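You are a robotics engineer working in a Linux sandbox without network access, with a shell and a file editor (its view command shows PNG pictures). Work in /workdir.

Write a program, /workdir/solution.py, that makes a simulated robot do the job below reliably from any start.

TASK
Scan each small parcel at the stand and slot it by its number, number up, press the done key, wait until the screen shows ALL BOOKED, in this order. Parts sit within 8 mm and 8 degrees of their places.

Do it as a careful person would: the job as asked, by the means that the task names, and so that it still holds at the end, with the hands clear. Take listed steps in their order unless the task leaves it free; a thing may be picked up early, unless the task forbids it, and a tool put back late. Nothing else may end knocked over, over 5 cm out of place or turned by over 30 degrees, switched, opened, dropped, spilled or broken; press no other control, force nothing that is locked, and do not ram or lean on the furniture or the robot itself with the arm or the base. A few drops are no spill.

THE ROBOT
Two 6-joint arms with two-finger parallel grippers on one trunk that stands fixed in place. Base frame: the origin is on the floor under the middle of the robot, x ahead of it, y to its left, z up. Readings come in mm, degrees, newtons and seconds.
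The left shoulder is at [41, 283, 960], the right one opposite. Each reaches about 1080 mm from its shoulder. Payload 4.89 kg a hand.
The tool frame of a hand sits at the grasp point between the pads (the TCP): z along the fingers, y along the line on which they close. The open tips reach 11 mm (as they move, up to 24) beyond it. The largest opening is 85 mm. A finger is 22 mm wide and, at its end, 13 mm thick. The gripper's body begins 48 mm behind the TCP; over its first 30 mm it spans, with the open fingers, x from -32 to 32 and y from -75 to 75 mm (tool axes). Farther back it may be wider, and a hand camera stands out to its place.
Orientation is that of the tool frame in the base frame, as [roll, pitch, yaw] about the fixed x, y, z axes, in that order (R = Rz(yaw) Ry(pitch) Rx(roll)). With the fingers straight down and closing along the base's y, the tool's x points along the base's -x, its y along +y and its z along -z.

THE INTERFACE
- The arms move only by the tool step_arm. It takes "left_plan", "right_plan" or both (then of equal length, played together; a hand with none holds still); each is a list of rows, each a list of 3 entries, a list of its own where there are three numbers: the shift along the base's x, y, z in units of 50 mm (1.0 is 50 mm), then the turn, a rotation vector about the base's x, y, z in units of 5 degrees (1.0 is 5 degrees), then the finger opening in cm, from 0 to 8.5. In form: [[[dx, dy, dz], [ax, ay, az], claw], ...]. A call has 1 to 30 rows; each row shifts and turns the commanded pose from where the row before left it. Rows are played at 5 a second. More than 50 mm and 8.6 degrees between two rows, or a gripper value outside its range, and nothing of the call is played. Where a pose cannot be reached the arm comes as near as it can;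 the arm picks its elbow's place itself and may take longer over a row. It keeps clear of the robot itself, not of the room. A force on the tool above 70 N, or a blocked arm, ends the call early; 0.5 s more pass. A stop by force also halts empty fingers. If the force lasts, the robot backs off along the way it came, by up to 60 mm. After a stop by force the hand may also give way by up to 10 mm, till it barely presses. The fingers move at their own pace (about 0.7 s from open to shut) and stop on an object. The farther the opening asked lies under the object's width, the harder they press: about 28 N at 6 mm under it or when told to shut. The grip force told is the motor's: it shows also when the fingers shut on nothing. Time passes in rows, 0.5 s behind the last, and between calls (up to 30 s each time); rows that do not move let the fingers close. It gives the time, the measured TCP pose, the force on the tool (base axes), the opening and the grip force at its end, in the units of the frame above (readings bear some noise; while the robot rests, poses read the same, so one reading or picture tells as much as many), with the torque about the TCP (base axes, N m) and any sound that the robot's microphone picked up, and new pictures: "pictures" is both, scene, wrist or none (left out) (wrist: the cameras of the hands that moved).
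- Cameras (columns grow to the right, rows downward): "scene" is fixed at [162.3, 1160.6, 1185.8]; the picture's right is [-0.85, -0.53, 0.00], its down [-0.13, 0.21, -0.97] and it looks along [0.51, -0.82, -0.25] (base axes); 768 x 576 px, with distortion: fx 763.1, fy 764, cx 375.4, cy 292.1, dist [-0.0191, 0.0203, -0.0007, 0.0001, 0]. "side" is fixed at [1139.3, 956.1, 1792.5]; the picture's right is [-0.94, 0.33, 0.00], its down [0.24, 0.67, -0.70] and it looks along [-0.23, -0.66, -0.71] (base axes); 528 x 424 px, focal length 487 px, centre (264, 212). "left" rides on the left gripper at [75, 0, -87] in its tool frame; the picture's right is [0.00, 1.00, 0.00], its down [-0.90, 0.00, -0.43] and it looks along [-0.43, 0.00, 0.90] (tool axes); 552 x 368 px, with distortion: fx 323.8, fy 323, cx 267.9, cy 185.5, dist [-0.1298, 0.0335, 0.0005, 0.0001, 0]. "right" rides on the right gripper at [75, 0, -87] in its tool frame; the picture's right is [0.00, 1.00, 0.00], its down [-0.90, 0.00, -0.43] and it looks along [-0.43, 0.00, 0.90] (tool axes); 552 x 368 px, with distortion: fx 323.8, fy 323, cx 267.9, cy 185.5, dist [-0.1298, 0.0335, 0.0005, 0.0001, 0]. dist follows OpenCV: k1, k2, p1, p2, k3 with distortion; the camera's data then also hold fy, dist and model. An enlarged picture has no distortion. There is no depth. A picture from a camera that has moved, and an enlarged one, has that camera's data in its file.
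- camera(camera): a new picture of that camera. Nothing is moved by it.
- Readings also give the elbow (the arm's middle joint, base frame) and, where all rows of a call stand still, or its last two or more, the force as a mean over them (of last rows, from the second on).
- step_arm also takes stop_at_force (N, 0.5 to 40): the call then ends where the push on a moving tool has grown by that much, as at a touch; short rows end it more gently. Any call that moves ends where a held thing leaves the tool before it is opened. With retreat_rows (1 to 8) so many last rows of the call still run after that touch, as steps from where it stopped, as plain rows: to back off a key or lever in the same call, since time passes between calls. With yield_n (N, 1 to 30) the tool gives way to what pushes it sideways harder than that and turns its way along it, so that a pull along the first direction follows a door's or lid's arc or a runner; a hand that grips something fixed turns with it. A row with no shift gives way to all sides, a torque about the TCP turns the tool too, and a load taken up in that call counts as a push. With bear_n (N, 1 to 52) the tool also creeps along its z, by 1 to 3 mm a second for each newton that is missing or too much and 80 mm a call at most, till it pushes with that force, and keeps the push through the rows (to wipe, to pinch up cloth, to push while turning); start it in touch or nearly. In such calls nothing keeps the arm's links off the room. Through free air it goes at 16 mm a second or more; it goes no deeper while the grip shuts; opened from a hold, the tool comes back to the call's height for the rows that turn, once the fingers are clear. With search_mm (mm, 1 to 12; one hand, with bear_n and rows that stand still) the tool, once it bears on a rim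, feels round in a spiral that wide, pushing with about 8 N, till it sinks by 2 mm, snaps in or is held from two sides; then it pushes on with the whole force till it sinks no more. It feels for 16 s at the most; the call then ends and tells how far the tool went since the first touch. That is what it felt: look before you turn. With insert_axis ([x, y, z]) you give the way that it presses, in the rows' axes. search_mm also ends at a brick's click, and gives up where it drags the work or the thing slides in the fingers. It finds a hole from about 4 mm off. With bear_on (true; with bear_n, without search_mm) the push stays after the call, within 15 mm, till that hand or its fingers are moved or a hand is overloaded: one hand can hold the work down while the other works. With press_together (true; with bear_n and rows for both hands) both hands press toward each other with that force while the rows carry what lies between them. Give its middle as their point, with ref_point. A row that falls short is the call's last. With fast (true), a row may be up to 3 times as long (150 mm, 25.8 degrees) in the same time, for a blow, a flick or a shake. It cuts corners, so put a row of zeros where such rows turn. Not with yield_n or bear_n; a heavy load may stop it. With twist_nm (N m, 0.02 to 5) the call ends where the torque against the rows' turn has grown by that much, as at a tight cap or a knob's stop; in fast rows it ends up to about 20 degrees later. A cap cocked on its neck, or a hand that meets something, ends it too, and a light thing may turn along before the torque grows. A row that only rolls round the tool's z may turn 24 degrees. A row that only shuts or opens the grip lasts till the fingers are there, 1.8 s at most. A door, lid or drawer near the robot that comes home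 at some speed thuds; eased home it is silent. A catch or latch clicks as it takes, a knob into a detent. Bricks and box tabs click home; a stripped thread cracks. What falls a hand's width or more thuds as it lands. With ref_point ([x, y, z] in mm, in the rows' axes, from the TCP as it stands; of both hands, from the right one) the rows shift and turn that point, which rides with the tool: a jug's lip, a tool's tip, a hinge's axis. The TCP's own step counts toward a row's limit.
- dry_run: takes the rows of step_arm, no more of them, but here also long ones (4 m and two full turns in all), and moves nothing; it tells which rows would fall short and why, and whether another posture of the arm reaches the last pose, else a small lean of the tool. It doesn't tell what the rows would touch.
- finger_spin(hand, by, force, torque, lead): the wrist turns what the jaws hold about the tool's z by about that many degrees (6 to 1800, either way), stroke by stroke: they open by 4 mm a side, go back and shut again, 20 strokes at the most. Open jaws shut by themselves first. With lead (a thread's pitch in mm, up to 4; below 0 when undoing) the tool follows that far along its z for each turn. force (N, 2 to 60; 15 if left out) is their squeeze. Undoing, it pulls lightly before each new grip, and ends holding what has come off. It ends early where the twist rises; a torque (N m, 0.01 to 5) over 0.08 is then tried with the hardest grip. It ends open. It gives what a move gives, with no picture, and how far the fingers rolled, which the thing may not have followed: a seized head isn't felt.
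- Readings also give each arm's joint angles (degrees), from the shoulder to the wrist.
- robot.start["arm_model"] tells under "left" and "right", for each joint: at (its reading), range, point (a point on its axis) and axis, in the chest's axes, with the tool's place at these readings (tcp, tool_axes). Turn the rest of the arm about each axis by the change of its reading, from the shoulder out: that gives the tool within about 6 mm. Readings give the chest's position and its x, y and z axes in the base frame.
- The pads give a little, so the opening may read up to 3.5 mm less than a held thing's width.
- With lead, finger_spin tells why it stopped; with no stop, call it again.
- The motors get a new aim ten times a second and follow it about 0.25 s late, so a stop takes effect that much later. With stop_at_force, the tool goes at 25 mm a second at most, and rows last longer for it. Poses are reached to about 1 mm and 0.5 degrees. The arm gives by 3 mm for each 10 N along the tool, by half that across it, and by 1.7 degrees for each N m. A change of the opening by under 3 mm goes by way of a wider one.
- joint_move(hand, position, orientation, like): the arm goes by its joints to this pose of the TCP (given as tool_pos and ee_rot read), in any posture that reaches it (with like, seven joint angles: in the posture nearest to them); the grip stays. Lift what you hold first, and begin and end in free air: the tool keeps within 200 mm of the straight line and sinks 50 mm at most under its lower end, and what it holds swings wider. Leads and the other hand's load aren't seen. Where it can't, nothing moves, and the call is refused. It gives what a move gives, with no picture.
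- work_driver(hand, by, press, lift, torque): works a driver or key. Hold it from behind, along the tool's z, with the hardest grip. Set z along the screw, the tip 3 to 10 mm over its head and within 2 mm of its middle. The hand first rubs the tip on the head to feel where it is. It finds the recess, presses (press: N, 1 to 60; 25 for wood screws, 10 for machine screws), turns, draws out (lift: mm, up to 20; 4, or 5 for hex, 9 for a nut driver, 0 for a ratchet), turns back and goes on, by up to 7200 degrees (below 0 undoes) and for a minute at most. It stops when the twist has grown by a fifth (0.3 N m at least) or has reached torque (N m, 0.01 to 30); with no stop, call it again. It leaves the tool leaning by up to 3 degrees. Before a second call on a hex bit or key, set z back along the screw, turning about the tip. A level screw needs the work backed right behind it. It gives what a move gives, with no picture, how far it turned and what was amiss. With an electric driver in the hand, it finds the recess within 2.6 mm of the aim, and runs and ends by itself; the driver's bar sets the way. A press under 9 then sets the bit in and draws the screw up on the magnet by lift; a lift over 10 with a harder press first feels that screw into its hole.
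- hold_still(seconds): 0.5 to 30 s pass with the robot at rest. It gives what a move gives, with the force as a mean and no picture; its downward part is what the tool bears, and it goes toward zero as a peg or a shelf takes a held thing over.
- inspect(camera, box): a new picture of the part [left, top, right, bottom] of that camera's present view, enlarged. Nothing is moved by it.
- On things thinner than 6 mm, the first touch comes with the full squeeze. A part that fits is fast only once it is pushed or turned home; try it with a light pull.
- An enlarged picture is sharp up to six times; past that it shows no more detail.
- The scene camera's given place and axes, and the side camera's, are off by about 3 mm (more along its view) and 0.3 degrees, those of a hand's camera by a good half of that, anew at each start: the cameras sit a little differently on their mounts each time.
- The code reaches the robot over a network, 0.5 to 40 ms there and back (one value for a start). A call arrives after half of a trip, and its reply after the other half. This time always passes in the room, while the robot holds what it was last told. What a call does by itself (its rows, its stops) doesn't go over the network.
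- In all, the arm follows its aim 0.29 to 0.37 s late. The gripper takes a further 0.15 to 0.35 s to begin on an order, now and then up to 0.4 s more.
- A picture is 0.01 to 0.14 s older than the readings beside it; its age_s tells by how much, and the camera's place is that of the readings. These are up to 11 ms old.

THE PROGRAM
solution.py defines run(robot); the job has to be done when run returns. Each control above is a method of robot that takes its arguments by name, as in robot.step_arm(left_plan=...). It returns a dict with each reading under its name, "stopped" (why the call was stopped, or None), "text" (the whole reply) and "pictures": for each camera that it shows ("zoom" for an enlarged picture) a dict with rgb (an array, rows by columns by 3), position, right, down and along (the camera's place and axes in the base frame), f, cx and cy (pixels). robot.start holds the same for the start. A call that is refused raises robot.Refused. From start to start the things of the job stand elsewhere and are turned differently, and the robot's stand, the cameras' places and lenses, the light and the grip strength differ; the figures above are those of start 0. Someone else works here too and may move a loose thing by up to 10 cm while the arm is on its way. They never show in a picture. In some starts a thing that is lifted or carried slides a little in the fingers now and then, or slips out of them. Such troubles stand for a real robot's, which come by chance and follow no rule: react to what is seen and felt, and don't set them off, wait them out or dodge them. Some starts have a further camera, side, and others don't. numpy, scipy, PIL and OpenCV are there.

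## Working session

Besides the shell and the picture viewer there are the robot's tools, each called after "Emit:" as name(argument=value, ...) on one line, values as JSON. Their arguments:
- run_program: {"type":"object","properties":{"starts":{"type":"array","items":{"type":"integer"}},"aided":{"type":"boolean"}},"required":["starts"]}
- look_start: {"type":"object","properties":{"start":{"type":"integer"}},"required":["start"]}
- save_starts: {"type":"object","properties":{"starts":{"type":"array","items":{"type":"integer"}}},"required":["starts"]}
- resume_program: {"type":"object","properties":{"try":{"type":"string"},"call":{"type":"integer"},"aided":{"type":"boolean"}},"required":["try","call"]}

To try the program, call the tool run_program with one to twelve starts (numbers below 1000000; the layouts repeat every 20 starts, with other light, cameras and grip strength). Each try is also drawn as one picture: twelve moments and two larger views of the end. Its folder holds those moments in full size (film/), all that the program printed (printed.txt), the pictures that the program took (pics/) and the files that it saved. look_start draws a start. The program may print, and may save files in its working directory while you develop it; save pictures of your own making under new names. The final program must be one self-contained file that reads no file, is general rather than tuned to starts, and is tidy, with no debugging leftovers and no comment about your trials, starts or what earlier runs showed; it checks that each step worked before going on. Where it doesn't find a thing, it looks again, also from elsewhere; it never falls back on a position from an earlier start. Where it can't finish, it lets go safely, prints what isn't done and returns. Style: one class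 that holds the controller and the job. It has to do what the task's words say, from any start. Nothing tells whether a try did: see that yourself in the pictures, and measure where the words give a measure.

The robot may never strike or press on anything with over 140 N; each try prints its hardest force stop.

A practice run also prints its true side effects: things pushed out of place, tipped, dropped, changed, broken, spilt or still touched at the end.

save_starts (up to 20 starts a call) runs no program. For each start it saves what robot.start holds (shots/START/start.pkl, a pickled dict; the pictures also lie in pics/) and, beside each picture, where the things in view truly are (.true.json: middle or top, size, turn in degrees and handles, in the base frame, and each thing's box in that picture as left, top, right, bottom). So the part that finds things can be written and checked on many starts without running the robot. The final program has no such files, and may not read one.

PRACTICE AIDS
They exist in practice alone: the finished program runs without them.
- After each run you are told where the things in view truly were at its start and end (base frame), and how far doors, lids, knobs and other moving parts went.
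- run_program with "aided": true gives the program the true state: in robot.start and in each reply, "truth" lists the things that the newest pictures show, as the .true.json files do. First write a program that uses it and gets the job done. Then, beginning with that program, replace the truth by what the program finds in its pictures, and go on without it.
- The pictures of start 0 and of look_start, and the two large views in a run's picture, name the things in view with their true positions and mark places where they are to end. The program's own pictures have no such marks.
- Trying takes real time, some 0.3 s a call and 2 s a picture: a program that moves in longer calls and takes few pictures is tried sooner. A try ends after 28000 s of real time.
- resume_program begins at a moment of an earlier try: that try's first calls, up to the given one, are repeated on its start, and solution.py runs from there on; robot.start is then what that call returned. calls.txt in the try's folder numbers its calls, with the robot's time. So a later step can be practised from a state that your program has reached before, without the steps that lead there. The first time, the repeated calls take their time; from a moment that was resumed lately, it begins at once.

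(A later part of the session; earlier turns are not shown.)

```bash
cd /workdir; cat dev/p2_pictures.py dev/p3_prints.py dev/p4_screen.py
```

```text
# ---------------------------------------------------------------- pictures

def make_view(picture, mount=np.eye(4)):
    """A picture without its distortion, with the camera's pose corrected by the error of its mount."""
    u, _, v = np.linalg.svd(np.array([picture[name] for name in ("right", "down", "along")], float).T)
    k = np.array([[picture["f"], 0, picture["cx"] - 0.5],
                  [0, picture.get("fy", picture["f"]), picture["cy"] - 0.5],
                  [0, 0, 1]])
    rgb = np.asarray(picture["rgb"], np.float32)
    valid = np.ones(rgb.shape[:2], np.float32)
    if "dist" in picture:
        wide = k + [[0, 0, 40], [0, 0, 24], [0, 0, 0]]
        maps = cv2.initUndistortRectifyMap(k, np.array(picture["dist"], float), None, wide,
                                           (rgb.shape[1] + 80, rgb.shape[0] + 48), cv2.CV_32FC1)
        rgb = cv2.remap(rgb, *maps, cv2.INTER_CUBIC, borderMode=cv2.BORDER_REPLICATE)
        valid, k = cv2.remap(valid, *maps, cv2.INTER_NEAREST), wide
    mounted = frame(picture["position"], u @ v)
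    return SimpleNamespace(rgb=cv2.GaussianBlur(rgb, (0, 0), 0.6), valid=valid, k=k, mounted=mounted, pose=mounted @ mount)


def project(view, points):
    """Pixel places of points."""
    local = (np.asarray(points, float) - view.pose[:3, 3]) @ view.pose[:3, :3] @ view.k.T
    return local[..., :2] / np.maximum(local[..., 2:], 1.0)


def rays(view, pixels):
    """Unit directions of sight through pixels."""
    pixels = np.asarray(pixels, float).reshape(-1, 2)
    along = np.c_[pixels, np.ones(len(pixels))] @ np.linalg.inv(view.k).T @ view.pose[:3, :3].T
    return along / np.linalg.norm(along, axis=1, keepdims=True)


def on_level(view, pixels, z):
    """Where the lines of sight through pixels meet the level z."""
    along, eye = rays(view, pixels), view.pose[:3, 3]
    return eye + along * ((z - eye[2]) / np.minimum(along[:, 2], -1e-3))[:, None]


def grid(shape, step):
    """Points of a rectangle in its own plane; rows run along x, columns along y."""
    x, y = np.meshgrid(*(step * (np.arange(n) - (n - 1) / 2) for n in shape), indexing="ij")
    return np.stack([x, y, np.zeros_like(x)], -1)


def rectify(view, plane, shape, step, image=None):
    """The picture, or an image like it, as it lies on the grid(shape, step) of a plane."""
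    corner = plane[:3, 3] - step * plane[:3, :2] @ (np.array(shape) - 1) / 2
    spans = np.column_stack([step * plane[:3, 1], step * plane[:3, 0], corner - view.pose[:3, 3]])
    return cv2.warpPerspective(view.rgb if image is None else image, view.k @ view.pose[:3, :3].T @ spans,
                               shape[::-1], flags=cv2.INTER_LINEAR | cv2.WARP_INVERSE_MAP)


def visible(view, plane, shape, step):
    """Which points of that grid lie in the picture."""
    ahead = (apply(plane, grid(shape, step)) - view.pose[:3, 3]) @ view.pose[:3, 2] > 10
    return (rectify(view, plane, shape, step, view.valid) > 0.99) & ahead


def yellowness(rgb):
    red, green, blue = np.moveaxis(rgb, -1, 0)
    return np.clip(np.minimum(1.5 * green - 0.5 * red, 2.5 * red - 1.4 * green) - blue, 0, None)


def hide(view, boxes):
    """Marks what lies behind these boxes as not seen."""
    for part in boxes:
        outline = cv2.convexHull(np.int32(project(view, apply(part, CORNERS)).clip(-5000, 5000)))
        cv2.fillConvexPoly(view.valid, outline, 0)


def triangulate(sightings):
    """The point nearest to the lines of sight of (view, pixel) pairs, and its farthest miss; None if too alike."""
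    lines = [(view.pose[:3, 3], rays(view, pixel)[0]) for view, pixel in sightings]
    across = [np.eye(3) - np.outer(along, along) for _, along in lines]
    if len(lines) < 2 or np.linalg.eigvalsh(sum(across))[0] < 0.01:
        return None, np.inf
    point = np.linalg.solve(sum(across), sum(part @ eye for part, (eye, _) in zip(across, lines)))
    return point, max(np.linalg.norm(part @ (point - eye)) for part, (eye, _) in zip(across, lines))


def largest_patch(view, mask, least):
    """The pixels of the largest patch of a mask, if it is large enough and wholly in sight."""
    count, patches, stats, _ = cv2.connectedComponentsWithStats(np.uint8(mask))
    if count < 2 or stats[1:, cv2.CC_STAT_AREA].max() < least:
        return None
    patch = patches == 1 + stats[1:, cv2.CC_STAT_AREA].argmax()
    if view.valid[cv2.dilate(np.uint8(patch), np.ones((7, 7))) > 0].min() < 1:
        return None
    return np.argwhere(patch)[:, ::-1].astype(float)


def red_window(view):
    red, green, blue = np.moveaxis(view.rgb, -1, 0)
    return largest_patch(view, (red > 130) & (np.maximum(green, blue) < 0.3 * red), 30)


def count_line(view):
    """The screen's line of green letters on black."""
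    red, green, blue = np.moveaxis(view.rgb, -1, 0)
    ground = cv2.morphologyEx(green, cv2.MORPH_OPEN, np.ones((11, 11)))
    letters = (green - ground > 45) & (ground < 0.55 * green) & (green - red > 25) & (green - blue > 12)
    return largest_patch(view, cv2.morphologyEx(np.uint8(letters), cv2.MORPH_CLOSE, np.ones((5, 21))), 200)


def locate_bar(sightings):
    """The pose of a level bar from its pixels in several views; x points away from the cameras."""
    point, miss = triangulate([(view, pixels.mean(0)) for view, pixels in sightings])
    if miss > 10:
        return None
    yaws = []
    for view, pixels in sightings:
        middle = pixels.mean(0)
        along = np.linalg.svd(pixels - middle, full_matrices=False)[2][0] * np.ptp(pixels, axis=0).max() / 2
        ends = on_level(view, [middle - along, middle + along], point[2])
        away = np.cross(ends[1] - ends[0], Z)
        yaws.append(away * np.sign(away @ (point - view.pose[:3, 3])))
    return level_pose(point, heading(sum(yaws)))


def green_key(view, z):
    """The place of a round green key in a pale housing, whose top is at the level z; or None."""
    plane, shape = frame(on_level(view, view.k[:2, 2], z)[0]), (600, 700)
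    red, green, blue = np.moveaxis(rectify(view, plane, shape, 1.0), -1, 0)
    mask = (green > 1.5 * red + 5) & (green > 1.2 * blue) & (green > 45) & visible(view, plane, shape, 1.0)
    for outline in cv2.findContours(np.uint8(mask), cv2.RETR_EXTERNAL, cv2.CHAIN_APPROX_NONE)[0]:
        (column, row), radius = cv2.minEnclosingCircle(outline)
        if 10 < radius < 20 and cv2.contourArea(outline) > 0.7 * np.pi * radius ** 2:
            ring = cv2.circle(np.zeros(shape, np.uint8), (round(column), round(row)), round(radius) + 5, 1, 2) > 0
            if np.median(red[ring] / (green[ring] + 1)) > 0.8 and np.median(red[ring]) > 50:
                return apply(plane, (row - (shape[0] - 1) / 2, column - (shape[1] - 1) / 2, 0))
    return None


# ---------------------------------------------------------------- printed numbers

def ink_loops(kind, number):
    """Outlines of the ink in mm from the print's middle; x runs down the print, y across it."""
    size, outlines = PRINTS[kind]
    return [(np.array([point.split(",") for point in loop.split()], float) / 5 - np.array(size) / 2)[:, ::-1]
            for loop in outlines[number].split("/")]


@functools.lru_cache(None)
def drawing(kind, number):
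    """Ink and surroundings of a label or tag at 1 mm, with a rim of 2 mm, blurred as a camera would."""
    size = np.array(PRINTS[kind][0]) + 4
    ink = np.zeros(10 * size[::-1], np.float32)
    cv2.fillPoly(ink, [np.int32(10 * loop[:, ::-1] + 5 * size) for loop in ink_loops(kind, number)], 1.0)
    outside = np.ones_like(ink)
    outside[20:-20, 20:-20] = 0
    return [cv2.resize(cv2.GaussianBlur(layer, (0, 0), 8), size, interpolation=cv2.INTER_AREA)
            for layer in (ink, outside)]


@functools.lru_cache(None)
def print_edges(kind, number):
    """Points along the edges of a print, their normals toward the bare paper, and which lie on its border."""
    width, height = PRINTS[kind][0]
    border = np.array([[-1, -1], [-1, 1], [1, 1], [1, -1]]) * (height / 2, width / 2)
    points, normals, on_border = [], [], []
    for loop in [border] + ink_loops(kind, number):
        closed = np.vstack([loop, loop[:1]])
        way = np.r_[0, np.cumsum(np.linalg.norm(np.diff(closed, axis=0), axis=1))]
        before, here, after = (np.column_stack([np.interp((np.arange(0.5, way[-1]) + ahead) % way[-1], way, line)
                                                for line in closed.T]) for ahead in (-1.2, 0, 1.2))
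        straight = np.linalg.norm(after - before, axis=1) > 2.3
        points.append(here[straight])
        normals.append((after - before)[straight] @ [[0, 1], [-1, 0]] / 2.4)
        on_border.append(np.full(straight.sum(), loop is border))
    points, normals = np.vstack(points), np.vstack(normals)
    blank = sum(drawing(kind, number))
    sides = [map_coordinates(blank, (points + side * 0.7 * normals + (np.array(blank.shape) - 1) / 2).T, order=1)
             for side in (1, -1)]
    normals *= np.sign(sides[1] - sides[0])[:, None]
    return np.pad(points, ((0, 0), (0, 1))), np.pad(normals, ((0, 0), (0, 1))), np.concatenate(on_border)


def align_print(view, kind, number, pose, tilting=False, reaches=(3, 3, 2, 1.5, 1, 1, 1)):
    """Moves a print's pose until its edges lie on those of the picture; it keeps its slope unless tilting."""
    points, normals, on_border = print_edges(kind, number)
    stations = np.linspace(-1, 1, 17)
    free = [0, 1, 2, 5, 6, 7] + [3, 4] * tilting
    for reach in reaches:
        eye = apply(np.linalg.inv(pose), view.pose[:3, 3])
        if eye[2] < 15:
            break
        reach = max(reach, 2.2 * np.linalg.norm(eye) / view.k[0, 0])
        lines = points[:, None] + reach * stations[:, None] * normals[:, None]
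        pixels = project(view, apply(pose, lines)).astype(np.float32)
        colours = cv2.remap(view.rgb, pixels, None, cv2.INTER_LINEAR)
        inside = cv2.remap(view.valid, pixels, None, cv2.INTER_LINEAR).min(1) > 0.99
        profile = colours[..., 1] - 0.9 * on_border[:, None] * colours[..., 2]
        rise = np.maximum(np.diff(profile, axis=1), 0)
        peak = np.maximum(rise - 0.4 * rise.max(1, keepdims=True), 0) + 1e-6
        offset = reach * (peak @ (stations[1:] + stations[:-1]) / 2) / peak.sum(1)
        trust = inside * np.clip(3 * rise.sum(1) / (colours[..., 1].max(1) + 5) - 0.3, 0, 1) ** 2
        if trust.sum() < 20:
            break
        sight = (points - eye) / -eye[2]
        push = normals - np.sum(normals * sight, 1, keepdims=True) * Z
        slopes = np.column_stack([push, np.cross(points, push), on_border, ~on_border])[:, free]
        damping = np.diag([1e-3, 1e-3, 1e-3, 1, 1, 1, 30, 1])[np.ix_(free, free)]
        weights, change = trust, np.zeros(8)
        for _ in range(3):
            weighted = slopes.T * weights
            change[free] = np.linalg.solve(weighted @ slopes + damping, weighted @ offset)
            weights = trust / (1 + ((offset - slopes @ change[free]) / (0.2 * reach)) ** 2)
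        pose = pose @ frame(change[:3], cv2.Rodrigues(change[3:6])[0])
    return pose


def rate_print(view, kind, number, pose):
    """A sighting of a print: how well the picture agrees with it (0 to 1), and the share of it in view."""
    ink, outside = drawing(kind, number)
    seen = visible(view, pose, ink.shape, 1.0)
    fit = SimpleNamespace(number=number, pose=pose, score=0.0, share=float(seen.mean()), view=view)
    face = seen & (outside < 0.1)
    if fit.share < 0.4 or np.sum(ink[face] > 0.5) < 30:
        return fit
    colours = rectify(view, pose, ink.shape, 1.0)
    paper = (face & (ink < 0.2)).astype(np.float32)
    light = cv2.GaussianBlur(colours[..., 1] * paper, (0, 0), 4) / (cv2.GaussianBlur(paper, (0, 0), 4) + 1e-4)
    red, green, blue = colours[paper > 0].mean(0)
    if 0.8 * green < red < 1.45 * green and blue < 0.75 * green:
        shade = (colours[..., 1] / (light + 1))[face]
        fit.score = float(-np.mean((shade - shade.mean()) * ink[face]) / (shade.std() * ink[face].std() + 1e-3))
    return fit


def fit_print(view, kind, number, pose, tilting=False):
    return rate_print(view, kind, number, align_print(view, kind, number, pose, tilting))


@functools.lru_cache(None)
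def search_shapes(kind, step):
    """A print with no particular number, turned all the way round."""
    paper = np.mean([1 - sum(drawing(kind, number)) for number in NUMBERS], 0)
    size = 2 * round((np.hypot(*PRINTS[kind][0]) / 2 + 2) / step) + 1
    disc = cv2.getStructuringElement(cv2.MORPH_ELLIPSE, (size, size)).astype(np.float32)
    middle = (np.array(paper.shape[::-1]) - 1) / 2
    shapes = {}
    for yaw in range(0, 180, 9):
        matrix = cv2.getRotationMatrix2D(tuple(middle), yaw, 1 / step)
        matrix[:, 2] += size // 2 - middle
        shape = cv2.warpAffine((paper + paper[::-1, ::-1]) / 2, matrix, (size, size))
        shape = (shape - shape.sum() / disc.sum()) * disc
        shapes[yaw] = shape / np.linalg.norm(shape)
    return shapes, disc


def print_candidates(view, kind, plane, half, most):
    """Likely poses of prints within a square part of a plane."""
    step = 2.0
    shape = (round(2 * half / step),) * 2
    inside = visible(view, plane, shape, step)
    yellow = yellowness(rectify(view, plane, shape, step)) * inside
    shapes, disc = search_shapes(kind, step)
    spread = cv2.filter2D(yellow ** 2, -1, disc) - cv2.filter2D(yellow, -1, disc) ** 2 / disc.sum()
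    likeness = np.stack([cv2.filter2D(yellow, -1, turned) for turned in shapes.values()])
    best = likeness.max(0) / np.sqrt(np.maximum(spread, 0) + 30 * disc.sum()) * inside
    peaks = np.argwhere((best == cv2.dilate(best, np.ones((15, 15)))) & (best > 0.5))
    peaks = sorted(map(tuple, peaks), key=lambda peak: -best[peak])[:most]
    points = grid(shape, step)
    return [plane @ frame(points[peak], turn(Z, list(shapes)[likeness[:, peak[0], peak[1]].argmax()]))
            for peak in peaks]


def read_print(view, kind, guess, numbers=NUMBERS, tilting=False):
    """The best fit of any of these numbers near a guess, either way round."""
    def ranked(pose):
        fits = [rate_print(view, kind, number, pose @ frame(0, turn(Z, yaw)))
                for number in numbers for yaw in (0, 180)]
        return sorted(fits, key=lambda fit: -fit.score)

    best = ranked(guess)[0]
    for _ in range(2):
        if best.score < 0.2:
            break
        fits = [fit_print(view, kind, fit.number, fit.pose, tilting) for fit in ranked(best.pose)[:3]]
        best = max(fits, key=lambda fit: fit.score)
    return best


def fit_mount(fits):
    """The error of a camera's mount, and the places of the prints, from sightings of them from several sides."""
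    numbers = [number for number in NUMBERS if sum(fit.number == number for fit in fits) > 2]
    fits = [fit for fit in fits if fit.number in numbers]
    if len(numbers) < 3:
        return None, {}
    which = [numbers.index(fit.number) for fit in fits]
    cameras = np.linalg.inv([fit.view.mounted for fit in fits])
    seen = np.array([apply(np.linalg.inv(fit.view.pose), fit.pose[:3, 3]) for fit in fits])

    def mount_of(values):
        return frame(values[:3], cv2.Rodrigues(np.radians(values[3:6]))[0])

    def misses(values):
        places = np.c_[values[6:].reshape(-1, 3)[which], np.ones(len(fits))]
        local = (np.linalg.inv(mount_of(values)) @ cameras @ places[..., None])[:, :3, 0]
        angles = local[:, :2] / local[:, 2:] - seen[:, :2] / seen[:, 2:]
        return np.r_[1200 * angles.ravel(), values[:3] / 6, values[3:6] / 0.5]

    guess = [np.median([fit.pose[:3, 3] for fit in fits if fit.number == number], 0) for number in numbers]
    values = np.r_[np.zeros(6), np.ravel(guess)]
    for loss, scale in (("soft_l1", 2.0), ("cauchy", 1.5)):
        values = least_squares(misses, values, loss=loss, f_scale=scale, max_nfev=60).x
    if np.median(np.abs(misses(values))) > 2:
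        return None, {}
    return mount_of(values), dict(zip(numbers, values[6:].reshape(-1, 3)))


def tag_place(number):
    """Where a slot's tag is on the tray; x runs from a tag to its slot."""
    row, column = divmod(number - 1, 5)
    return np.array([row * ROW_PITCH, -column * SLOT_PITCH, 0])


def tag_pose(tray, number):
    return tray @ level_pose(tag_place(number), 180)


def tray_through(places):
    """The pose of the tray whose tags lie nearest to these places, and the farthest miss."""
    model, seen = np.array([tag_place(number) for number in places]), np.array(list(places.values()))
    moments = (model - model.mean(0)).T @ (seen - seen.mean(0))
    axes = turn(Z, heading((moments[0, 0] + moments[1, 1], moments[0, 1] - moments[1, 0])))
    tray = frame(seen.mean(0) - axes @ model.mean(0), axes)
    return tray, np.linalg.norm(apply(tray, model) - seen, axis=1).max()


def tags_in(view, tray):
    """The tags that a view shows near where this tray would have them."""
    plane = frame(apply(tray, tag_place(3) + ROW_PITCH / 2 * X))
    candidates, fits = print_candidates(view, "tag", plane, 200, 24), []
    for number in NUMBERS:
        expected = tag_pose(tray, number)
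        near = [pose[:3, 3] - expected[:3, 3] for pose in candidates if distance(pose, expected) < 20]
        if near:
            fits.append(fit_print(view, "tag", number, shifted(expected, near[0])))
    return [fit for fit in fits if fit.score > 0.8 and fit.share > 0.99]


def tray_in(view, z):
    """The rough pose of the tray, if a view shows most of its tags near the level z."""
    for guess in print_candidates(view, "tag", frame(on_level(view, view.k[:2, 2], z)[0]), 330, 12):
        fit = read_print(view, "tag", guess)
        if fit.score > 0.8:
            fits = tags_in(view, fit.pose @ np.linalg.inv(tag_pose(np.eye(4), fit.number)))
            if len(fits) > 4:
                return tray_through({fit.number: fit.pose[:3, 3] for fit in fits})[0]
    return None


def screen_lines(view, screen):
    return ["", "", ""]
```

```bash
cd /workdir; cat dev/p5_job.py
```

```text
# ---------------------------------------------------------------- the job

class ParcelBooker:
    """Controller and job. A step that fails raises RuntimeError; the job then looks again and plans anew."""

    def __init__(self, robot):
        self.robot = robot
        self.readings = dict(robot.start)
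        chest = np.array(robot.start["chest position"])
        self.arms = {hand: arm_geometry(robot.start["arm_model"][hand], chest) for hand in HANDS}
        self.mounts = {hand: np.eye(4) for hand in HANDS}
        self.claws = {hand: WIDE_OPEN for hand in HANDS}
        self.loads = {hand: None for hand in HANDS}
        self.tray = self.table = self.scanner = self.screen = self.key = None
        self.parcels = {number: SimpleNamespace(number=number, pose=None, certainty=None, height=PARCEL_HEIGHT,
                                                scanned=False, failed=[]) for number in NUMBERS}
        self.footprints = []

    # ------------------------------------------------------------ moving

    def pose(self, hand):
        axes = Rotation.from_euler("xyz", self.readings[f"{hand}_ee_rot"], degrees=True).as_matrix()
        return frame(self.readings[f"{hand}_tool_pos"], axes @ TOOL_TO_HAND)

    def opening(self, hand):
        return self.readings[f"{hand}_gripper_width"]

    def reaches(self, hand, pose, spare=6, roll=160):
        _, spare_there, roll_there = arm_posture(self.arms[hand], pose)
        return spare_there > spare and abs(roll_there) < roll

    def between(self, hand, begin, end, pace=45.0):
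        """Poses from one to another, a row apart, turning the way round that the wrist allows."""
        angles = []
        for pose in (begin, end):
            yaw, pitch, roll = Rotation.from_matrix(pose[:3, :3]).as_euler("ZYX", degrees=True)
            azimuth, _, wrist = arm_posture(self.arms[hand], pose)
            angles.append(np.array([azimuth + wrist + wrap(yaw - azimuth - wrist), -pitch, roll]))
        shift, swing = end[:3, 3] - begin[:3, 3], angles[1] - angles[0]
        count = int(max(np.linalg.norm(shift) / pace, np.abs(swing).sum() / 8)) + 1
        return [hand_pose(begin[:3, 3] + part * shift, *(angles[0] + part * swing))
                for part in np.arange(1, count + 1) / count]

    def play(self, hand, poses, **options):
        """Plays poses as rows. Tells whether a touch, asked for in the options, ended them."""
        rows = [[((end - begin)[:3, 3] / 50).tolist(),
                 (Rotation.from_matrix(end[:3, :3] @ begin[:3, :3].T).as_rotvec(degrees=True) / 5).tolist(),
                 self.claws[hand] / 10] for begin, end in zip([self.pose(hand)] + poses, poses)]
        for first in range(0, len(rows), 30):
            reply = self.robot.step_arm(**{f"{hand}_plan": rows[first:first + 30]}, **options)
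            self.readings.update(reply)
            self.check_load(hand)
            if reply["stopped"] and "stop_at_force" in options and "as much as was asked" in reply["stopped"]:
                return True
            if reply["stopped"]:
                raise RuntimeError(f"the {hand} arm was stopped: {reply['stopped']}")
        return False

    def move(self, hand, *waypoints, pace=45.0):
        """Goes along straight lines through the waypoints and comes to rest at the last."""
        poses = [self.pose(hand)]
        for waypoint in waypoints:
            poses += self.between(hand, poses[-1], waypoint, pace)
        self.play(hand, poses[1:] + poses[-1:])
        if np.linalg.norm((self.pose(hand) - waypoints[-1])[:3, 3]) > 15:
            raise RuntimeError(f"the {hand} hand fell short of its goal")

    def settle(self, hand, goal):
        """Goes to a pose nearby and takes out what error is left."""
        for _ in range(4):
            self.move(hand, goal, pace=25.0)
            if distance(self.pose(hand), goal) < 0.5 and abs(self.pose(hand)[2, 3] - goal[2, 3]) < 1.5:
                break

    def feel(self, hand, goal, force):
        """Goes slowly to a pose. Tells whether it touched something on the way."""
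        return self.play(hand, self.between(hand, self.pose(hand), goal, 5.0), stop_at_force=force)

    def set_claw(self, hand, opening):
        self.claws[hand] = opening
        self.play(hand, [self.pose(hand)] * 2)

    def obstacles(self, but=None):
        """Boxes round all that is known to stand on the table."""
        boxes = [parcel.pose @ parcel_box(parcel.height) for parcel in self.parcels.values()
                 if parcel.pose is not None and parcel is not but]
        if self.scanner is not None:
            boxes.append(self.scanner @ box((-4, -38, -200), (135, 38, 30)))
        if self.screen is not None:
            boxes.append(self.screen @ box((-20, -115, -170), (80, 115, 110)))
        return np.array(boxes)

    def hand_boxes(self, hand):
        """The gripper and its load, in the hand's frame."""
        load = self.loads[hand]
        if load is None:
            return gripper_boxes(self.claws[hand])
        return np.concatenate([gripper_boxes(PARCEL_WIDTH), [load.hold @ parcel_box(load.parcel.height)]])

    def travel(self, hand, goal):
        """Goes to a pose above the parcels by a way that keeps clear of what stands on the table."""
        here, boxes, obstacles = self.pose(hand), self.hand_boxes(hand), self.obstacles()
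        enough = min(20, gap(here @ boxes, obstacles), gap(goal @ boxes, obstacles)) - 2
        routes = [[goal]]
        for shift in (-70 * X, 60 * Z - 50 * X, -150 * X, 140 * Z - 100 * X):
            routes += [[shifted(here, shift), goal], [shifted(goal, shift), goal],
                       [shifted(here, shift), shifted(goal, shift), goal]]
        for route in routes:
            poses = [pose for begin, end in zip([here] + route, route) for pose in self.between(hand, begin, end, 25)]
            if all(self.reaches(hand, pose, 0, 173) and gap(pose @ boxes, obstacles) > enough for pose in poses):
                return self.move(hand, *route, pace=45.0 if self.loads[hand] is None else 35.0)
        raise RuntimeError(f"the {hand} hand has no clear way to its goal")

    def station(self, hand):
        """Where an idle hand waits: the right one watches the screen, the left one stays by its own side."""
        if hand == "right" and self.screen is not None:
            eye = apply(self.screen, (-440, -280, 170))
            return aimed(eye, apply(self.screen, (0, 0, 35)))
        return hand_pose(self.arms[hand].base * (1, 1.1, 1) + (480, 0, 100))

    def stand_by(self, hand):
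        if np.abs(self.pose(hand) - self.station(hand)).max() > 8:
            self.travel(hand, self.station(hand))

    def take_turn(self, hand):
        """Gets the other hand out of this one's way."""
        self.stand_by("right" if hand == "left" else "left")

    # ------------------------------------------------------------ looking

    def look(self, hand):
        view = make_view(self.robot.camera(camera=hand)["pictures"][hand], self.mounts[hand])
        hide(view, self.pose(hand) @ gripper_boxes(round(self.opening(hand)))[:6])
        return view

    def views(self, hand, poses):
        """Pictures from those of the poses that the hand can reach."""
        for pose in poses:
            if self.reaches(hand, pose):
                self.take_turn(hand)
                self.travel(hand, pose)
                yield self.look(hand)

    def views_round(self, hand, point):
        """Pictures of a point from all sides and at different slopes."""
        turns = ((0, -15, 200), (-70, 0, 210), (-35, 18, 260), (35, 18, 260), (70, 0, 210), (0, 0, 300))
        return self.views(hand, [aimed(point - turn(Z, yaw) @ turn(Y, -CAMERA_SLOPE - pitch) @ (-Z * (far + 90)), point)
                                 for yaw, pitch, far in turns])

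    def find_tray(self):
        """Finds the tray, and with its tags the error of the left camera's mount."""
        search = [hand_pose((x, y, 1080)) for x in (620, 760, 480) for y in (330, 130, 530)]
        for view in self.views("left", search):
            found = (tray_in(view, z) for z in (770, 700, 840))
            tray = next((tray for tray in found if tray is not None), None)
            if tray is None:
                continue
            middle = apply(tray, tag_place(3) + ROW_PITCH / 2 * X)
            mount, places = fit_mount([fit for view in self.views_round("left", middle) for fit in tags_in(view, tray)])
            if len(places) > 5 and tray_through(places)[1] < 2:
                self.mounts["left"], self.tray = mount, tray_through(places)[0]
                self.table = self.tray[2, 3] - TRAY_HEIGHT
                return
        raise RuntimeError("the tray was not found")

    def find_bar(self, hand, pixels_in, name):
        """Finds the scanner's window or the screen's green line, looking ahead from several places."""
        side = np.sign(self.arms[hand].base[1])
        eyes = [np.array([500, side * y, self.table + 320]) for y in (230, 30, 430)]
        search = [aimed(eye, eye + turn(Z, -side * yaw) @ (500, 0, -190)) for yaw in (10, 40, -20) for eye in eyes]
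        sightings = []
        for view in self.views(hand, search):
            pixels = pixels_in(view)
            if pixels is not None:
                for earlier in sightings[::-1]:
                    pose = locate_bar([earlier, (view, pixels)])
                    if pose is not None and 60 < pose[2, 3] - self.table < 300:
                        return pose
                sightings.append((view, pixels))
        raise RuntimeError(f"the {name} was not found")

    def find_key(self):
        """Finds the done key: first where it was last seen, then all over the table."""
        z = self.table + KEY_HEIGHT
        search = [hand_pose((x, y, z + 290)) for x in (640, 780) for y in (60, -120, 300)]
        if self.key is not None:
            search.insert(0, hand_pose(self.key + (-20, 0, 170)))
        for view in self.views("left", search):
            self.note_parcels(view)
            key = green_key(view, z)
            if key is not None:
                self.key = key
                return
        raise RuntimeError("the done key was not found")

    def labels_in(self, view):
        """The labels in a view: those that are where they were believed to be, then any others."""
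        def good(fit):
            return fit.score > 0.88 and fit.share > 0.8 and 55 < fit.pose[2, 3] - self.table < 115

        known = [fit_print(view, "label", parcel.number, parcel.pose) for parcel in self.parcels.values()
                 if parcel.pose is not None and visible(view, parcel.pose, (5, 3), 12.0).all()]
        fits = [fit for fit in known if good(fit) and fit.score > 0.93]
        z = self.table + PARCEL_HEIGHT - 8
        half = min(330, 1.1 * (view.pose[2, 3] - z))
        for guess in print_candidates(view, "label", frame(on_level(view, view.k[:2, 2], z)[0]), half, 16):
            if all(distance(guess, fit.pose) > 25 for fit in fits):
                fits += filter(good, [read_print(view, "label", guess)])
        return list({fit.number: fit for fit in sorted(fits, key=lambda fit: fit.score)}.values())

    def note_parcels(self, view):
        """Brings the parcels' poses up to date with a view. Gives the numbers seen."""
        held = [load.parcel.number for load in self.loads.values() if load]
        fits = [fit for fit in self.labels_in(view) if fit.number not in held]
        for fit in fits:
            parcel, place = self.parcels[fit.number], fit.pose[:3, 3]
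            sight = place - view.pose[:3, 3]
            far = np.linalg.norm(sight)
            along = np.outer(sight, sight) / far ** 2
            certainty = fit.share ** 8 * (along / (0.4 + (far / 250) ** 2) ** 2 + (np.eye(3) - along) / (far / 500) ** 2)
            if parcel.pose is not None:
                change = place - parcel.pose[:3, 3]
                doubt = np.linalg.inv(certainty) + np.linalg.inv(parcel.certainty)
                if change @ np.linalg.solve(doubt, change) < 9:
                    certainty = certainty + parcel.certainty / 2
                    place = place - np.linalg.solve(certainty, parcel.certainty / 2 @ change)
            parcel.pose, parcel.certainty = frame(place, fit.pose[:3, :3]), certainty
            parcel.height = place[2] - self.table - (TRAY_HEIGHT - SLOT_DEPTH) * self.over_tray(parcel.pose)
            self.footprints.append(place[:2])
        return [fit.number for fit in fits]

    def calibrate_right(self):
        """Finds the error of the right camera's mount from the parcels' labels."""
        search = [hand_pose((x, y, self.table + 340)) for x in (640, 780) for y in (-300, -100, -500)]
        for view in self.views("right", search):
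            places = [fit.pose[:3, 3] for fit in self.labels_in(view)]
            if len(places) > 2:
                middle = np.mean(sorted(places, key=lambda place: place[0])[:5], 0)
                mount, _ = fit_mount([fit for view in self.views_round("right", middle) for fit in self.labels_in(view)])
                if mount is not None:
                    self.mounts["right"] = mount
                    return
        raise RuntimeError("too few parcels were found")

    def missing(self):
        return [parcel for parcel in self.parcels.values() if parcel.pose is None]

    def find_parcels(self):
        """Looks over the table till every parcel has been seen."""
        z = self.table + 320
        for hand, ys, yaw in (("right", (-330, -110), 0), ("left", (20, 330), 0),
                              ("right", (-520, -200), 30), ("left", (150, -80), -30)):
            for view in self.views(hand, [hand_pose((x, y, z), yaw, pitch) for y in ys
                                          for x, pitch in ((620, -5), (800, 5))]):
                self.note_parcels(view)
                if not self.missing():
                    return

    def read_screen(self):
        """The screen's lines of text. Looks for the screen anew if it can't be read where it was."""
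        for attempt in range(3):
            if attempt:
                self.screen = self.find_bar("right", count_line, "screen")
            self.stand_by("right")
            view = make_view(self.robot.camera(camera="right")["pictures"]["right"], self.mounts["right"])
            corners = project(view, apply(self.screen @ box((-5, -115, -25), (25, 115, 100)), CORNERS)) - (40, 24)
            bounds = np.r_[corners.min(0), corners.max(0)].round().astype(int).tolist()
            zoom = self.robot.inspect(camera="right", box=bounds)["pictures"]["zoom"]
            lines = screen_lines(make_view(zoom, self.mounts["right"]), self.screen)
            if lines:
                return lines
        raise RuntimeError("the screen can't be read")

    # ------------------------------------------------------------ the tray

    def slot(self, number):
        """The pose of the middle of a slot's floor."""
        return self.tray @ frame(tag_place(number) + (ROW_PITCH / 2, 0, -SLOT_DEPTH))

    def tray_box(self):
        return self.tray @ box((-13, -4.7 * SLOT_PITCH, -TRAY_HEIGHT), (2 * ROW_PITCH, 0.7 * SLOT_PITCH, 0))

    def over_tray(self, pose):
        return bool(np.all(np.abs(apply(np.linalg.inv(self.tray_box()), pose[:3, 3])[:2]) < 1))

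    def is_slotted(self, parcel):
        if parcel.pose is None:
            return False
        relative = np.linalg.inv(self.slot(parcel.number)) @ parcel.pose
        return np.hypot(*relative[:2, 3]) < 7.5 and abs(wrap(heading(relative[:, 0]), 180)) < 7

    def standing(self, parcel, hold, floor):
        """The hand's pose that stands a held parcel on a floor, with the hand's x along the floor's."""
        return floor @ level_pose(parcel.height * Z, 0 if hold[0, 0] > 0 else 180) @ np.linalg.inv(hold)

    # ------------------------------------------------------------ planning

    def lift_for(self, parcel):
        """How far to lift a parcel for it to pass over the others."""
        return self.table + PARCEL_HEIGHT + 22 - (parcel.pose[2, 3] - parcel.height)

    def plan_grasp(self, hand, parcel, for_slot):
        """The best grasp across a parcel's top, or None. One that is not for the slot may lean, to reach farther."""
        obstacles = np.array([part for part in self.obstacles(but=parcel) if distance(part, parcel.pose) < 280])
        pitches, rolls, offsets = ((0, 10, -10), (0,), (0, -12, 12)) if for_slot else \
            ((0, 10, -10, 20, -20, 28, -28, 36, -36), (0, 5, -5, 10, -10), (0, -12, 12, -24, 24, -34, 34))
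        styles = sorted((abs(pitch) / 8 + abs(roll) / 2.5 + (offset / 15) ** 2
                         + 4 * parcel.failed.count((hand, yaw, offset)), yaw, pitch, roll, offset)
                        for yaw, pitch, roll, offset in itertools.product((0, 180), pitches, rolls, offsets))
        best = None
        for effort, yaw, pitch, roll, offset in styles:
            if best and effort >= best.cost:
                break
            at_top = hand_pose((offset, 0, 0), yaw, pitch, roll)
            top = parcel.pose @ at_top
            if not (self.reaches(hand, top) and self.reaches(hand, shifted(top, (self.lift_for(parcel) - 8) * Z))):
                continue
            effort += max(0, abs(arm_posture(self.arms[hand], top)[2]) - 100) / 40
            for depth in (14, 10, 6, 2, -2):
                hold = np.linalg.inv(shifted(at_top, -depth * Z))
                pose = shifted(top, -depth * Z)
                room, opening = max((min((opening - PARCEL_WIDTH) / 2 - 0.25 * abs(roll) + 0.5,
                                         gap(pose @ gripper_boxes(opening), obstacles) + 1), opening)
                                    for opening in (49, 51, 53, 56, 60, 66))
                if for_slot:
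                    room = min(room, self.room_at_slot(parcel, hold) + 2)
                cost = effort + (14 - depth) / 6 + 0.6 * max(0, 5 - room) ** 2
                if room > 1 and (best is None or cost < best.cost):
                    best = SimpleNamespace(hand=hand, parcel=parcel, for_slot=for_slot, pose=pose, opening=opening,
                                           cost=cost, room=room, style=(hand, yaw, offset))
                if room >= 5:
                    break
        return best

    def room_at_slot(self, parcel, hold):
        """The gripper's gap to the neighbours as it lets go of a parcel in its slot."""
        pose = self.standing(parcel, hold, self.slot(parcel.number))
        if not self.reaches("left", shifted(pose, PARCEL_HEIGHT * Z), 2):
            return -np.inf
        return gap(pose @ gripper_boxes(PARCEL_WIDTH + 6), self.obstacles(but=parcel))

    def next_grasp(self, todo):
        """The easiest next step: a parcel that the left hand can take to its slot, else one to bring nearer."""
        def easiest(grasps):
            return min(filter(None, grasps), default=None,
                       key=lambda grasp: grasp.cost + 3 * len(grasp.parcel.failed) + grasp.pose[0, 3] / 300)

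        direct = easiest(self.plan_grasp("left", parcel, True) for parcel in todo)
        if direct and direct.cost < 5:
            return direct
        relay = easiest(self.plan_grasp(hand, parcel, False) for parcel in todo for hand in HANDS[::-1])
        return direct if direct and (relay is None or direct.cost < relay.cost + 4) else relay

    def free_spot(self, hand):
        """A floor for the held parcel, with room round it, from which the left hand can take it upright."""
        load = self.loads[hand]
        known = np.vstack(self.footprints + [self.key[:2], apply(self.tray_box(), 0.7 * CORNERS)[:, :2]])
        tabletop = cv2.convexHull(np.float32(known))
        others = [*self.obstacles(), self.tray_box(), frame(self.key) @ box((-45, -45, -KEY_HEIGHT), (45, 45, 0))]
        spots = []
        for x, y in itertools.product(*(np.arange(low, high, 25) for low, high in zip(known.min(0), known.max(0)))):
            if cv2.pointPolygonTest(tabletop, (x, y), True) < 10:
                continue
            for yaw in (0, 25, -25, 60):
                floor = level_pose((x, y, self.table), yaw)
                pose = self.standing(load.parcel, load.hold, floor)
                if self.reaches(hand, shifted(pose, 110 * Z), 12, 140) \
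                        and self.reaches("left", shifted(floor, 200 * Z), 25):
                    room = min(gap([floor @ box((-65, -45, 0), (65, 45, 90))], others),
                               gap(pose @ gripper_boxes(60), others))
                    spots.append((min(room, 45) - distance(floor, self.pose(hand)) / 40 - abs(yaw) / 10, room, floor))
        _, room, floor = max(spots, key=lambda spot: spot[0], default=(0, 0, None))
        if room < 3:
            raise RuntimeError("there is no free spot on the table")
        return floor

    # ------------------------------------------------------------ handling a parcel

    def check_load(self, hand):
        load = self.loads[hand]
        if load and self.opening(hand) < 0.7 * PARCEL_WIDTH:
            self.loads[hand] = None
            raise RuntimeError(f"parcel {load.parcel.number} slipped out of the {hand} hand")

    def label_in_hand(self, hand, number, hold):
        """How the parcel sits between the fingers, as the hand's camera sees it near the given hold; or None."""
        view, pose = self.look(hand), self.pose(hand)
        fit = fit_print(view, "label", number, pose @ hold, tilting=True)
        if fit.score < 0.88:
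            guesses = [rate_print(view, "label", number, pose @ frame((x, 0, z), turn(Y, pitch)) @ hold)
                       for x in range(-24, 25, 3) for z in range(-24, 9, 4) for pitch in range(-24, 25, 12)]
            for guess in sorted(guesses, key=lambda guess: -guess.score)[:6]:
                again = fit_print(view, "label", number, guess.pose, tilting=True)
                fit = max(fit, again, key=lambda fit: fit.score)
        return np.linalg.inv(pose) @ fit.pose if fit.score > 0.85 else None

    def update_hold(self, hand):
        """Looks how the held parcel sits now. Tells whether it could be seen."""
        load = self.loads[hand]
        hold = self.label_in_hand(hand, load.parcel.number, load.hold)
        if hold is not None:
            load.hold = hold
        return hold is not None

    def pick(self, grasp):
        """Looks at the parcel from close by, takes it and lifts it."""
        hand, parcel = grasp.hand, grasp.parcel
        self.take_turn(hand)
        for _ in range(3):
            self.claws[hand] = WIDE_OPEN
            self.travel(hand, shifted(grasp.pose, self.lift_for(parcel) * Z))
            if parcel.number not in self.note_parcels(self.look(hand)):
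                parcel.pose = None
                raise RuntimeError(f"parcel {parcel.number} is not where it was")
            planned, grasp = grasp, self.plan_grasp(hand, parcel, grasp.for_slot)
            if grasp is None:
                raise RuntimeError(f"parcel {parcel.number} can't be taken that way")
            if distance(planned.pose, grasp.pose) < 30 and planned.pose[:3, 0] @ grasp.pose[:3, 0] > 0.9:
                break
        else:
            raise RuntimeError(f"parcel {parcel.number} keeps moving")
        parcel.failed.append(grasp.style)
        self.claws[hand] = grasp.opening
        above = shifted(grasp.pose, self.lift_for(parcel) * Z)
        near = shifted(grasp.pose, (self.table + PARCEL_HEIGHT + FINGER_REACH + 8 - grasp.pose[2, 3]) * Z)
        self.move(hand, above, near)
        self.settle(hand, near)
        hold = np.linalg.inv(grasp.pose) @ parcel.pose
        for goal in (shifted(grasp.pose, 18 * Z), grasp.pose):
            if self.feel(hand, goal, 4):
                self.move(hand, shifted(self.pose(hand), 15 * Z), above)
                raise RuntimeError(f"a finger met something on its way down to parcel {parcel.number}")
        self.set_claw(hand, SHUT)
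        if not PARCEL_WIDTH - 9 < self.opening(hand) < PARCEL_WIDTH + 3:
            self.set_claw(hand, grasp.opening)
            self.move(hand, above)
            raise RuntimeError(f"the fingers did not close on the sides of parcel {parcel.number}")
        hold = np.linalg.inv(self.pose(hand)) @ parcel.pose
        self.loads[hand] = SimpleNamespace(parcel=parcel, hold=hold)
        parcel.pose = None
        self.move(hand, shifted(self.pose(hand), 15 * Z), above, pace=25.0)
        self.update_hold(hand)
        parcel.failed.clear()

    def set_down(self, hand, floor, rim):
        """Stands the held parcel on a floor that lies so far below a rim, lets go and looks at it."""
        load = self.loads[hand]
        parcel = load.parcel

        def over(height, nudge=0.0):
            return shifted(self.standing(parcel, load.hold, floor), height * Z + nudge * floor[:3, 0])

        clear = self.table + PARCEL_HEIGHT + 18 - floor[2, 3]
        self.travel(hand, over(clear))
        self.update_hold(hand)
        self.move(hand, over(clear), over(rim + 14), pace=25.0)
        for nudge in (0, 0, 2, -2, 4, -4):
            self.update_hold(hand)
            self.settle(hand, over(rim + 5, nudge))
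            if not (rim and self.feel(hand, over(rim - 7, nudge), 3)):
                break
            self.move(hand, over(rim + 10))
        else:
            raise RuntimeError(f"parcel {parcel.number} does not go into its slot")
        self.feel(hand, over(-5), 4)
        rest = self.pose(hand) @ load.hold
        if rest[2, 3] - parcel.height - floor[2, 3] > 6:
            raise RuntimeError(f"parcel {parcel.number} met something above its floor")
        self.loads[hand] = None
        self.set_claw(hand, self.opening(hand) + 9)
        self.move(hand, shifted(self.pose(hand), 45 * Z), over(clear), pace=25.0)
        if parcel.number not in self.note_parcels(self.look(hand)):
            raise RuntimeError(f"parcel {parcel.number} is not seen where it was put")

    def scan(self):
        """Shows the held parcel's waybill to the scanner's window till the screen names its slot."""
        load = self.loads["left"]
        parcel = load.parcel
        for side, (far, aside, drop) in itertools.product((90, -90), ((190, 0, 25), (140, 15, 10), (220, -20, 30))):
            top = self.scanner @ level_pose((-far, aside, parcel.height / 2 - drop), side)
            pose = top @ np.linalg.inv(load.hold)
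            if self.reaches("left", pose):
                self.travel("left", pose)
                self.play("left", [self.pose("left")] * 3)
                if self.read_screen():
                    parcel.scanned = True
                    return
        raise RuntimeError(f"the scanner does not read parcel {parcel.number}")

    def handle(self, grasp):
        parcel = grasp.parcel
        self.pick(grasp)
        if grasp.for_slot:
            if not parcel.scanned:
                self.scan()
            self.set_down("left", self.slot(parcel.number), SLOT_DEPTH)
            if not self.is_slotted(parcel):
                raise RuntimeError(f"parcel {parcel.number} does not sit right in its slot")
        else:
            self.set_down(grasp.hand, self.free_spot(grasp.hand), 0)

    def recover(self):
        """Puts down what is still held and looks for the parcels whose places are not known."""
        for hand in HANDS:
            if self.loads[hand]:
                self.move(hand, shifted(self.pose(hand), (self.table + 205 - self.pose(hand)[2, 3]) * Z))
                self.set_down(hand, self.free_spot(hand), 0)
        if self.missing():
            self.find_parcels()

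    # ------------------------------------------------------------ the whole

    def survey(self):
        self.find_tray()
        self.scanner = self.find_bar("left", red_window, "scanner")
        self.find_key()
        self.calibrate_right()
        self.screen = self.find_bar("right", count_line, "screen")
        self.find_parcels()

    def unfinished(self):
        return [parcel for parcel in self.parcels.values() if not (parcel.scanned and self.is_slotted(parcel))]

    def slot_all(self):
        for _ in range(4 * len(NUMBERS)):
            todo = [parcel for parcel in self.unfinished() if parcel.pose is not None]
            grasp = self.next_grasp(todo)
            if grasp is None:
                return
            try:
                self.handle(grasp)
            except RuntimeError as trouble:
                print(f"{trouble}; looking again")
                self.recover()

    def press_key(self):
        self.find_key()
        self.find_key()
        self.set_claw("left", SHUT)
        near = hand_pose(self.key + (FINGER_REACH + 10) * Z)
        self.move("left", shifted(near, 100 * Z), near)
        self.settle("left", near)
        touched = self.feel("left", shifted(near, -22 * Z), 8)
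        self.move("left", shifted(near, 140 * Z))
        if not touched:
            raise RuntimeError("the done key was not felt")

    def run(self):
        self.survey()
        self.slot_all()
        if not self.unfinished():
            self.read_screen()
            self.press_key()
            for _ in range(8):
                self.read_screen()
                self.robot.hold_still(seconds=1)


def run(robot):
    ParcelBooker(robot).run()
```

```bash
cd /workdir; cat dev/debug.py; cat dev/geo.py; cat dev/mont.py; ls runs; ls runs/008_start0 | head -20; ls runs/008_start0/pics | grep zoom.png; nproc
```

```text
# ---- development wrapper (not part of the final program)
import pickle, time, traceback
np.set_printoptions(precision=1, suppress=True, linewidth=170)
NUM={114:7,118:2,121:10,125:5,116:3,120:9,124:1,115:6,119:4,122:8}
class Debug(ParcelBooker):
    truth={}
    def log(s,*a):
        with open('log.txt','a') as f: print(f"[{s.readings['time_s']:.0f}s c{s.robot.n}]",*a,file=f)
    def tr(s,n):
        t=s.robot.truth.get(n)
        return t and (t['centre'],t['yaw'],t['tilt'])
    def handle(s,g):
        rel=np.linalg.inv(g.parcel.pose)@g.pose
        s.log('HANDLE',g.parcel.number,g.hand,'slot' if g.for_slot else 'relay','cost %.1f room %.1f open %d tilt %.0f'%(g.cost,g.room,g.opening,tilt_of(g.pose)),rel[:3,3],g.pose[:3,3])
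        try: super().handle(g)
        except RuntimeError as e:
            s.log('TROUBLE',e,s.tr(g.parcel.number),s.pose(g.hand)[:3,3]); raise
        p=g.parcel
        if g.for_slot:
            r=np.linalg.inv(s.slot(p.number))@p.pose; s.log('  slotted',r[:3,3],'%.1f'%wrap(heading(r[:,0]),180),s.tr(p.number))
    def update_hold(s,h):
        old=s.loads[h].hold; ok=super().update_hold(h); new=s.loads[h].hold; E=np.linalg.inv(old)@new
        rv=np.degrees(cv2.Rodrigues(E[:3,:3])[0].ravel())
        if not ok or np.abs(new-old)[:3,3].max()>1.2 or np.abs(rv).max()>1.2: s.log('  hold',ok,new[:3,3],'change',(new-old)[:3,3],rv)
        return ok
    def feel(s,h,g,f):
        r=super().feel(h,g,f)
        if r and (not s.loads[h] or s.pose(h)[2,3]-g[2,3]>8 or s.pose(h)[2,3]-g[2,3]<2): s.log('  touch',s.pose(h)[:3,3]-g[:3,3])
        return r
    def survey(s):
        super().survey()
        s.log('tray',s.tray[:3,3],'%.2f'%heading(s.tray[:,0]),'scanner',s.scanner[:3,3],'%.0f'%heading(s.scanner[:,0]),'screen',s.screen[:3,3],'%.0f'%heading(s.screen[:,0]),'key',s.key,'mounts',s.mounts['left'][:3,3],s.mounts['right'][:3,3])
        s.log('missing',[p.number for p in s.missing()],[(n,p.pose[:3,3]-(s.robot.truth[n]['centre'][:2]+[s.robot.truth[n]['foot_top_z'][1]])) for n,p in s.parcels.items() if p.pose is not None and n in s.robot.truth])
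class Spy:
    def __init__(s,r): s.r=r; s.n=0; s.start=r.start; s.Refused=r.Refused; s.truth={}; s.take(r.start)
    def take(s,o):
        for t in o.get('truth') or []:
            if t['name']=='small parcel':
                n=NUM[max(t['size'])]; old=s.truth.get(n); s.truth[n]=t
    def __getattr__(s,k):
        def f(**kw):
            s.n+=1; o=getattr(s.r,k)(**kw); s.take(o)
            ex=[l for l in o['text'].split('\n') if not l.startswith(('left_','right_','chest','time','left j','right j','taken')) and 'as much as was asked' not in l and 'of its own' not in l]
            if ex: print(f'c{s.n}',k,ex,file=open('log.txt','a'))
            if o.get('pictures'):
                st=getattr(s,'job',None)
                pickle.dump(dict(truth=o.get('truth'),st={a:b for a,b in st.readings.items() if a not in('pictures','arm_model','truth')},mounts=st.mounts,screen=st.screen,table=st.table,tray=st.tray),open(f'c{s.n:03d}.pkl','wb'))
            return o
        return f
def run(robot):
    spy=Spy(robot); job=spy.job=Debug(spy); t=time.time()
    try: job.run()
    except Exception: job.log('CRASH',traceback.format_exc()[-900:]); print('CRASH')
    job.log('END real %.0f s'%(time.time()-t),'unfinished',[p.number for p in job.unfinished()] if job.tray is not None else None)
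import numpy as np,cv2,pickle,json
def load(f): return pickle.load(open(f,'rb'))
def loadpic(png):
    p=json.load(open(png[:-4]+'.json')); p={k:(np.array(v,float) if isinstance(v,list) else v) for k,v in p.items()}
    p['rgb']=cv2.imread(png)[...,::-1].copy(); return p
def axes(p): return np.array([p['right'],p['down'],p['along']])
def project(p,X):
    X=np.asarray(X,float); c=(X-p['position'])@axes(p).T
    x=c[...,0]/c[...,2]; y=c[...,1]/c[...,2]
    if 'dist' in p:
        k1,k2,p1,p2,k3=p['dist']; r2=x*x+y*y; g=1+r2*(k1+r2*(k2+r2*k3))
        x,y=x*g+2*p1*x*y+p2*(r2+2*x*x), y*g+p1*(r2+2*y*y)+2*p2*x*y
    return np.stack([p['f']*x+p['cx'],p.get('fy',p['f'])*y+p['cy']],-1)
def rays(p,uv):
    uv=np.asarray(uv,float).reshape(-1,1,2)
    K=np.array([[p['f'],0,p['cx']],[0,p.get('fy',p['f']),p['cy']],[0,0,1]])
    n=cv2.undistortPointsIter(uv,K,np.array(p.get('dist',np.zeros(5)),float),None,None,(3,30,1e-9)).reshape(-1,2)
    d=np.c_[n,np.ones(len(n))]@axes(p); return d/np.linalg.norm(d,axis=1,keepdims=True)
def onplane(p,uv,z):
    d=rays(p,uv); return p['position']+d*((z-p['position'][2])/d[:,2])[:,None]
def tri(obs):
    A=np.zeros((3,3));b=np.zeros(3)
    for p,uv in obs:
        d=rays(p,uv)[0]; M=np.eye(3)-np.outer(d,d); A+=M; b+=M@p['position']
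    X=np.linalg.solve(A,b)
    return X,[np.round(project(p,X)-uv,1) for p,uv in obs]
def patch(p,o,u,v,w,h,s):
    a=(np.arange(int(w*s))+.5)/s-w/2; b=(np.arange(int(h*s))+.5)/s-h/2
    X=np.asarray(o,float)+a[None,:,None]*np.asarray(u,float)+b[:,None,None]*np.asarray(v,float)
    m=project(p,X).astype(np.float32)
    return cv2.remap(p['rgb'],m[...,0],m[...,1],cv2.INTER_LINEAR)
import sys,cv2,numpy as np
def mont(files,out,cols=3,w=552):
    ims=[]
    for f in files:
        im=cv2.imread(f) if isinstance(f,str) else f
        im=cv2.resize(im,(w,int(im.shape[0]*w/im.shape[1])),interpolation=cv2.INTER_AREA if im.shape[1]>w else cv2.INTER_CUBIC)
        if isinstance(f,str): cv2.putText(im,f.split('/')[-1][:-4],(3,14),0,0.5,(0,255,255),1)
        ims.append(im)
    rows=[]
    for i in range(0,len(ims),cols):
        r=ims[i:i+cols]; H=max(x.shape[0] for x in r)
        r=[np.pad(x,((0,H-x.shape[0]),(0,0),(0,0))) for x in r]+[np.zeros((H,w,3),np.uint8)]*(cols-len(r))
        rows.append(np.hstack(r))
    cv2.imwrite(out,np.vstack(rows))
if __name__=='__main__': mont(sys.argv[4:],sys.argv[1],int(sys.argv[2]),int(sys.argv[3]))
002_start13
003_start0
004_start0
005_start0
006_start0
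006_start16
006_start4
006_start9
007_start0
008_start0
c003.pkl
c005.pkl
c007.pkl
c009.pkl
c011.pkl
c013.pkl
c015.pkl
c017.pkl
c019.pkl
c021.pkl
c024.pkl
c026.pkl
c028.pkl
c030.pkl
c032.pkl
c034.pkl
c036.pkl
c038.pkl
c040.pkl
c042.pkl
073_zoom.png
105_zoom.png
133_zoom.png
189_zoom.png
247_zoom.png
302_zoom.png
349_zoom.png
402_zoom.png
455_zoom.png
520_zoom.png
533_zoom.png
547_zoom.png
550_zoom.png
553_zoom.png
556_zoom.png
559_zoom.png
562_zoom.png
565_zoom.png
568_zoom.png
2
```

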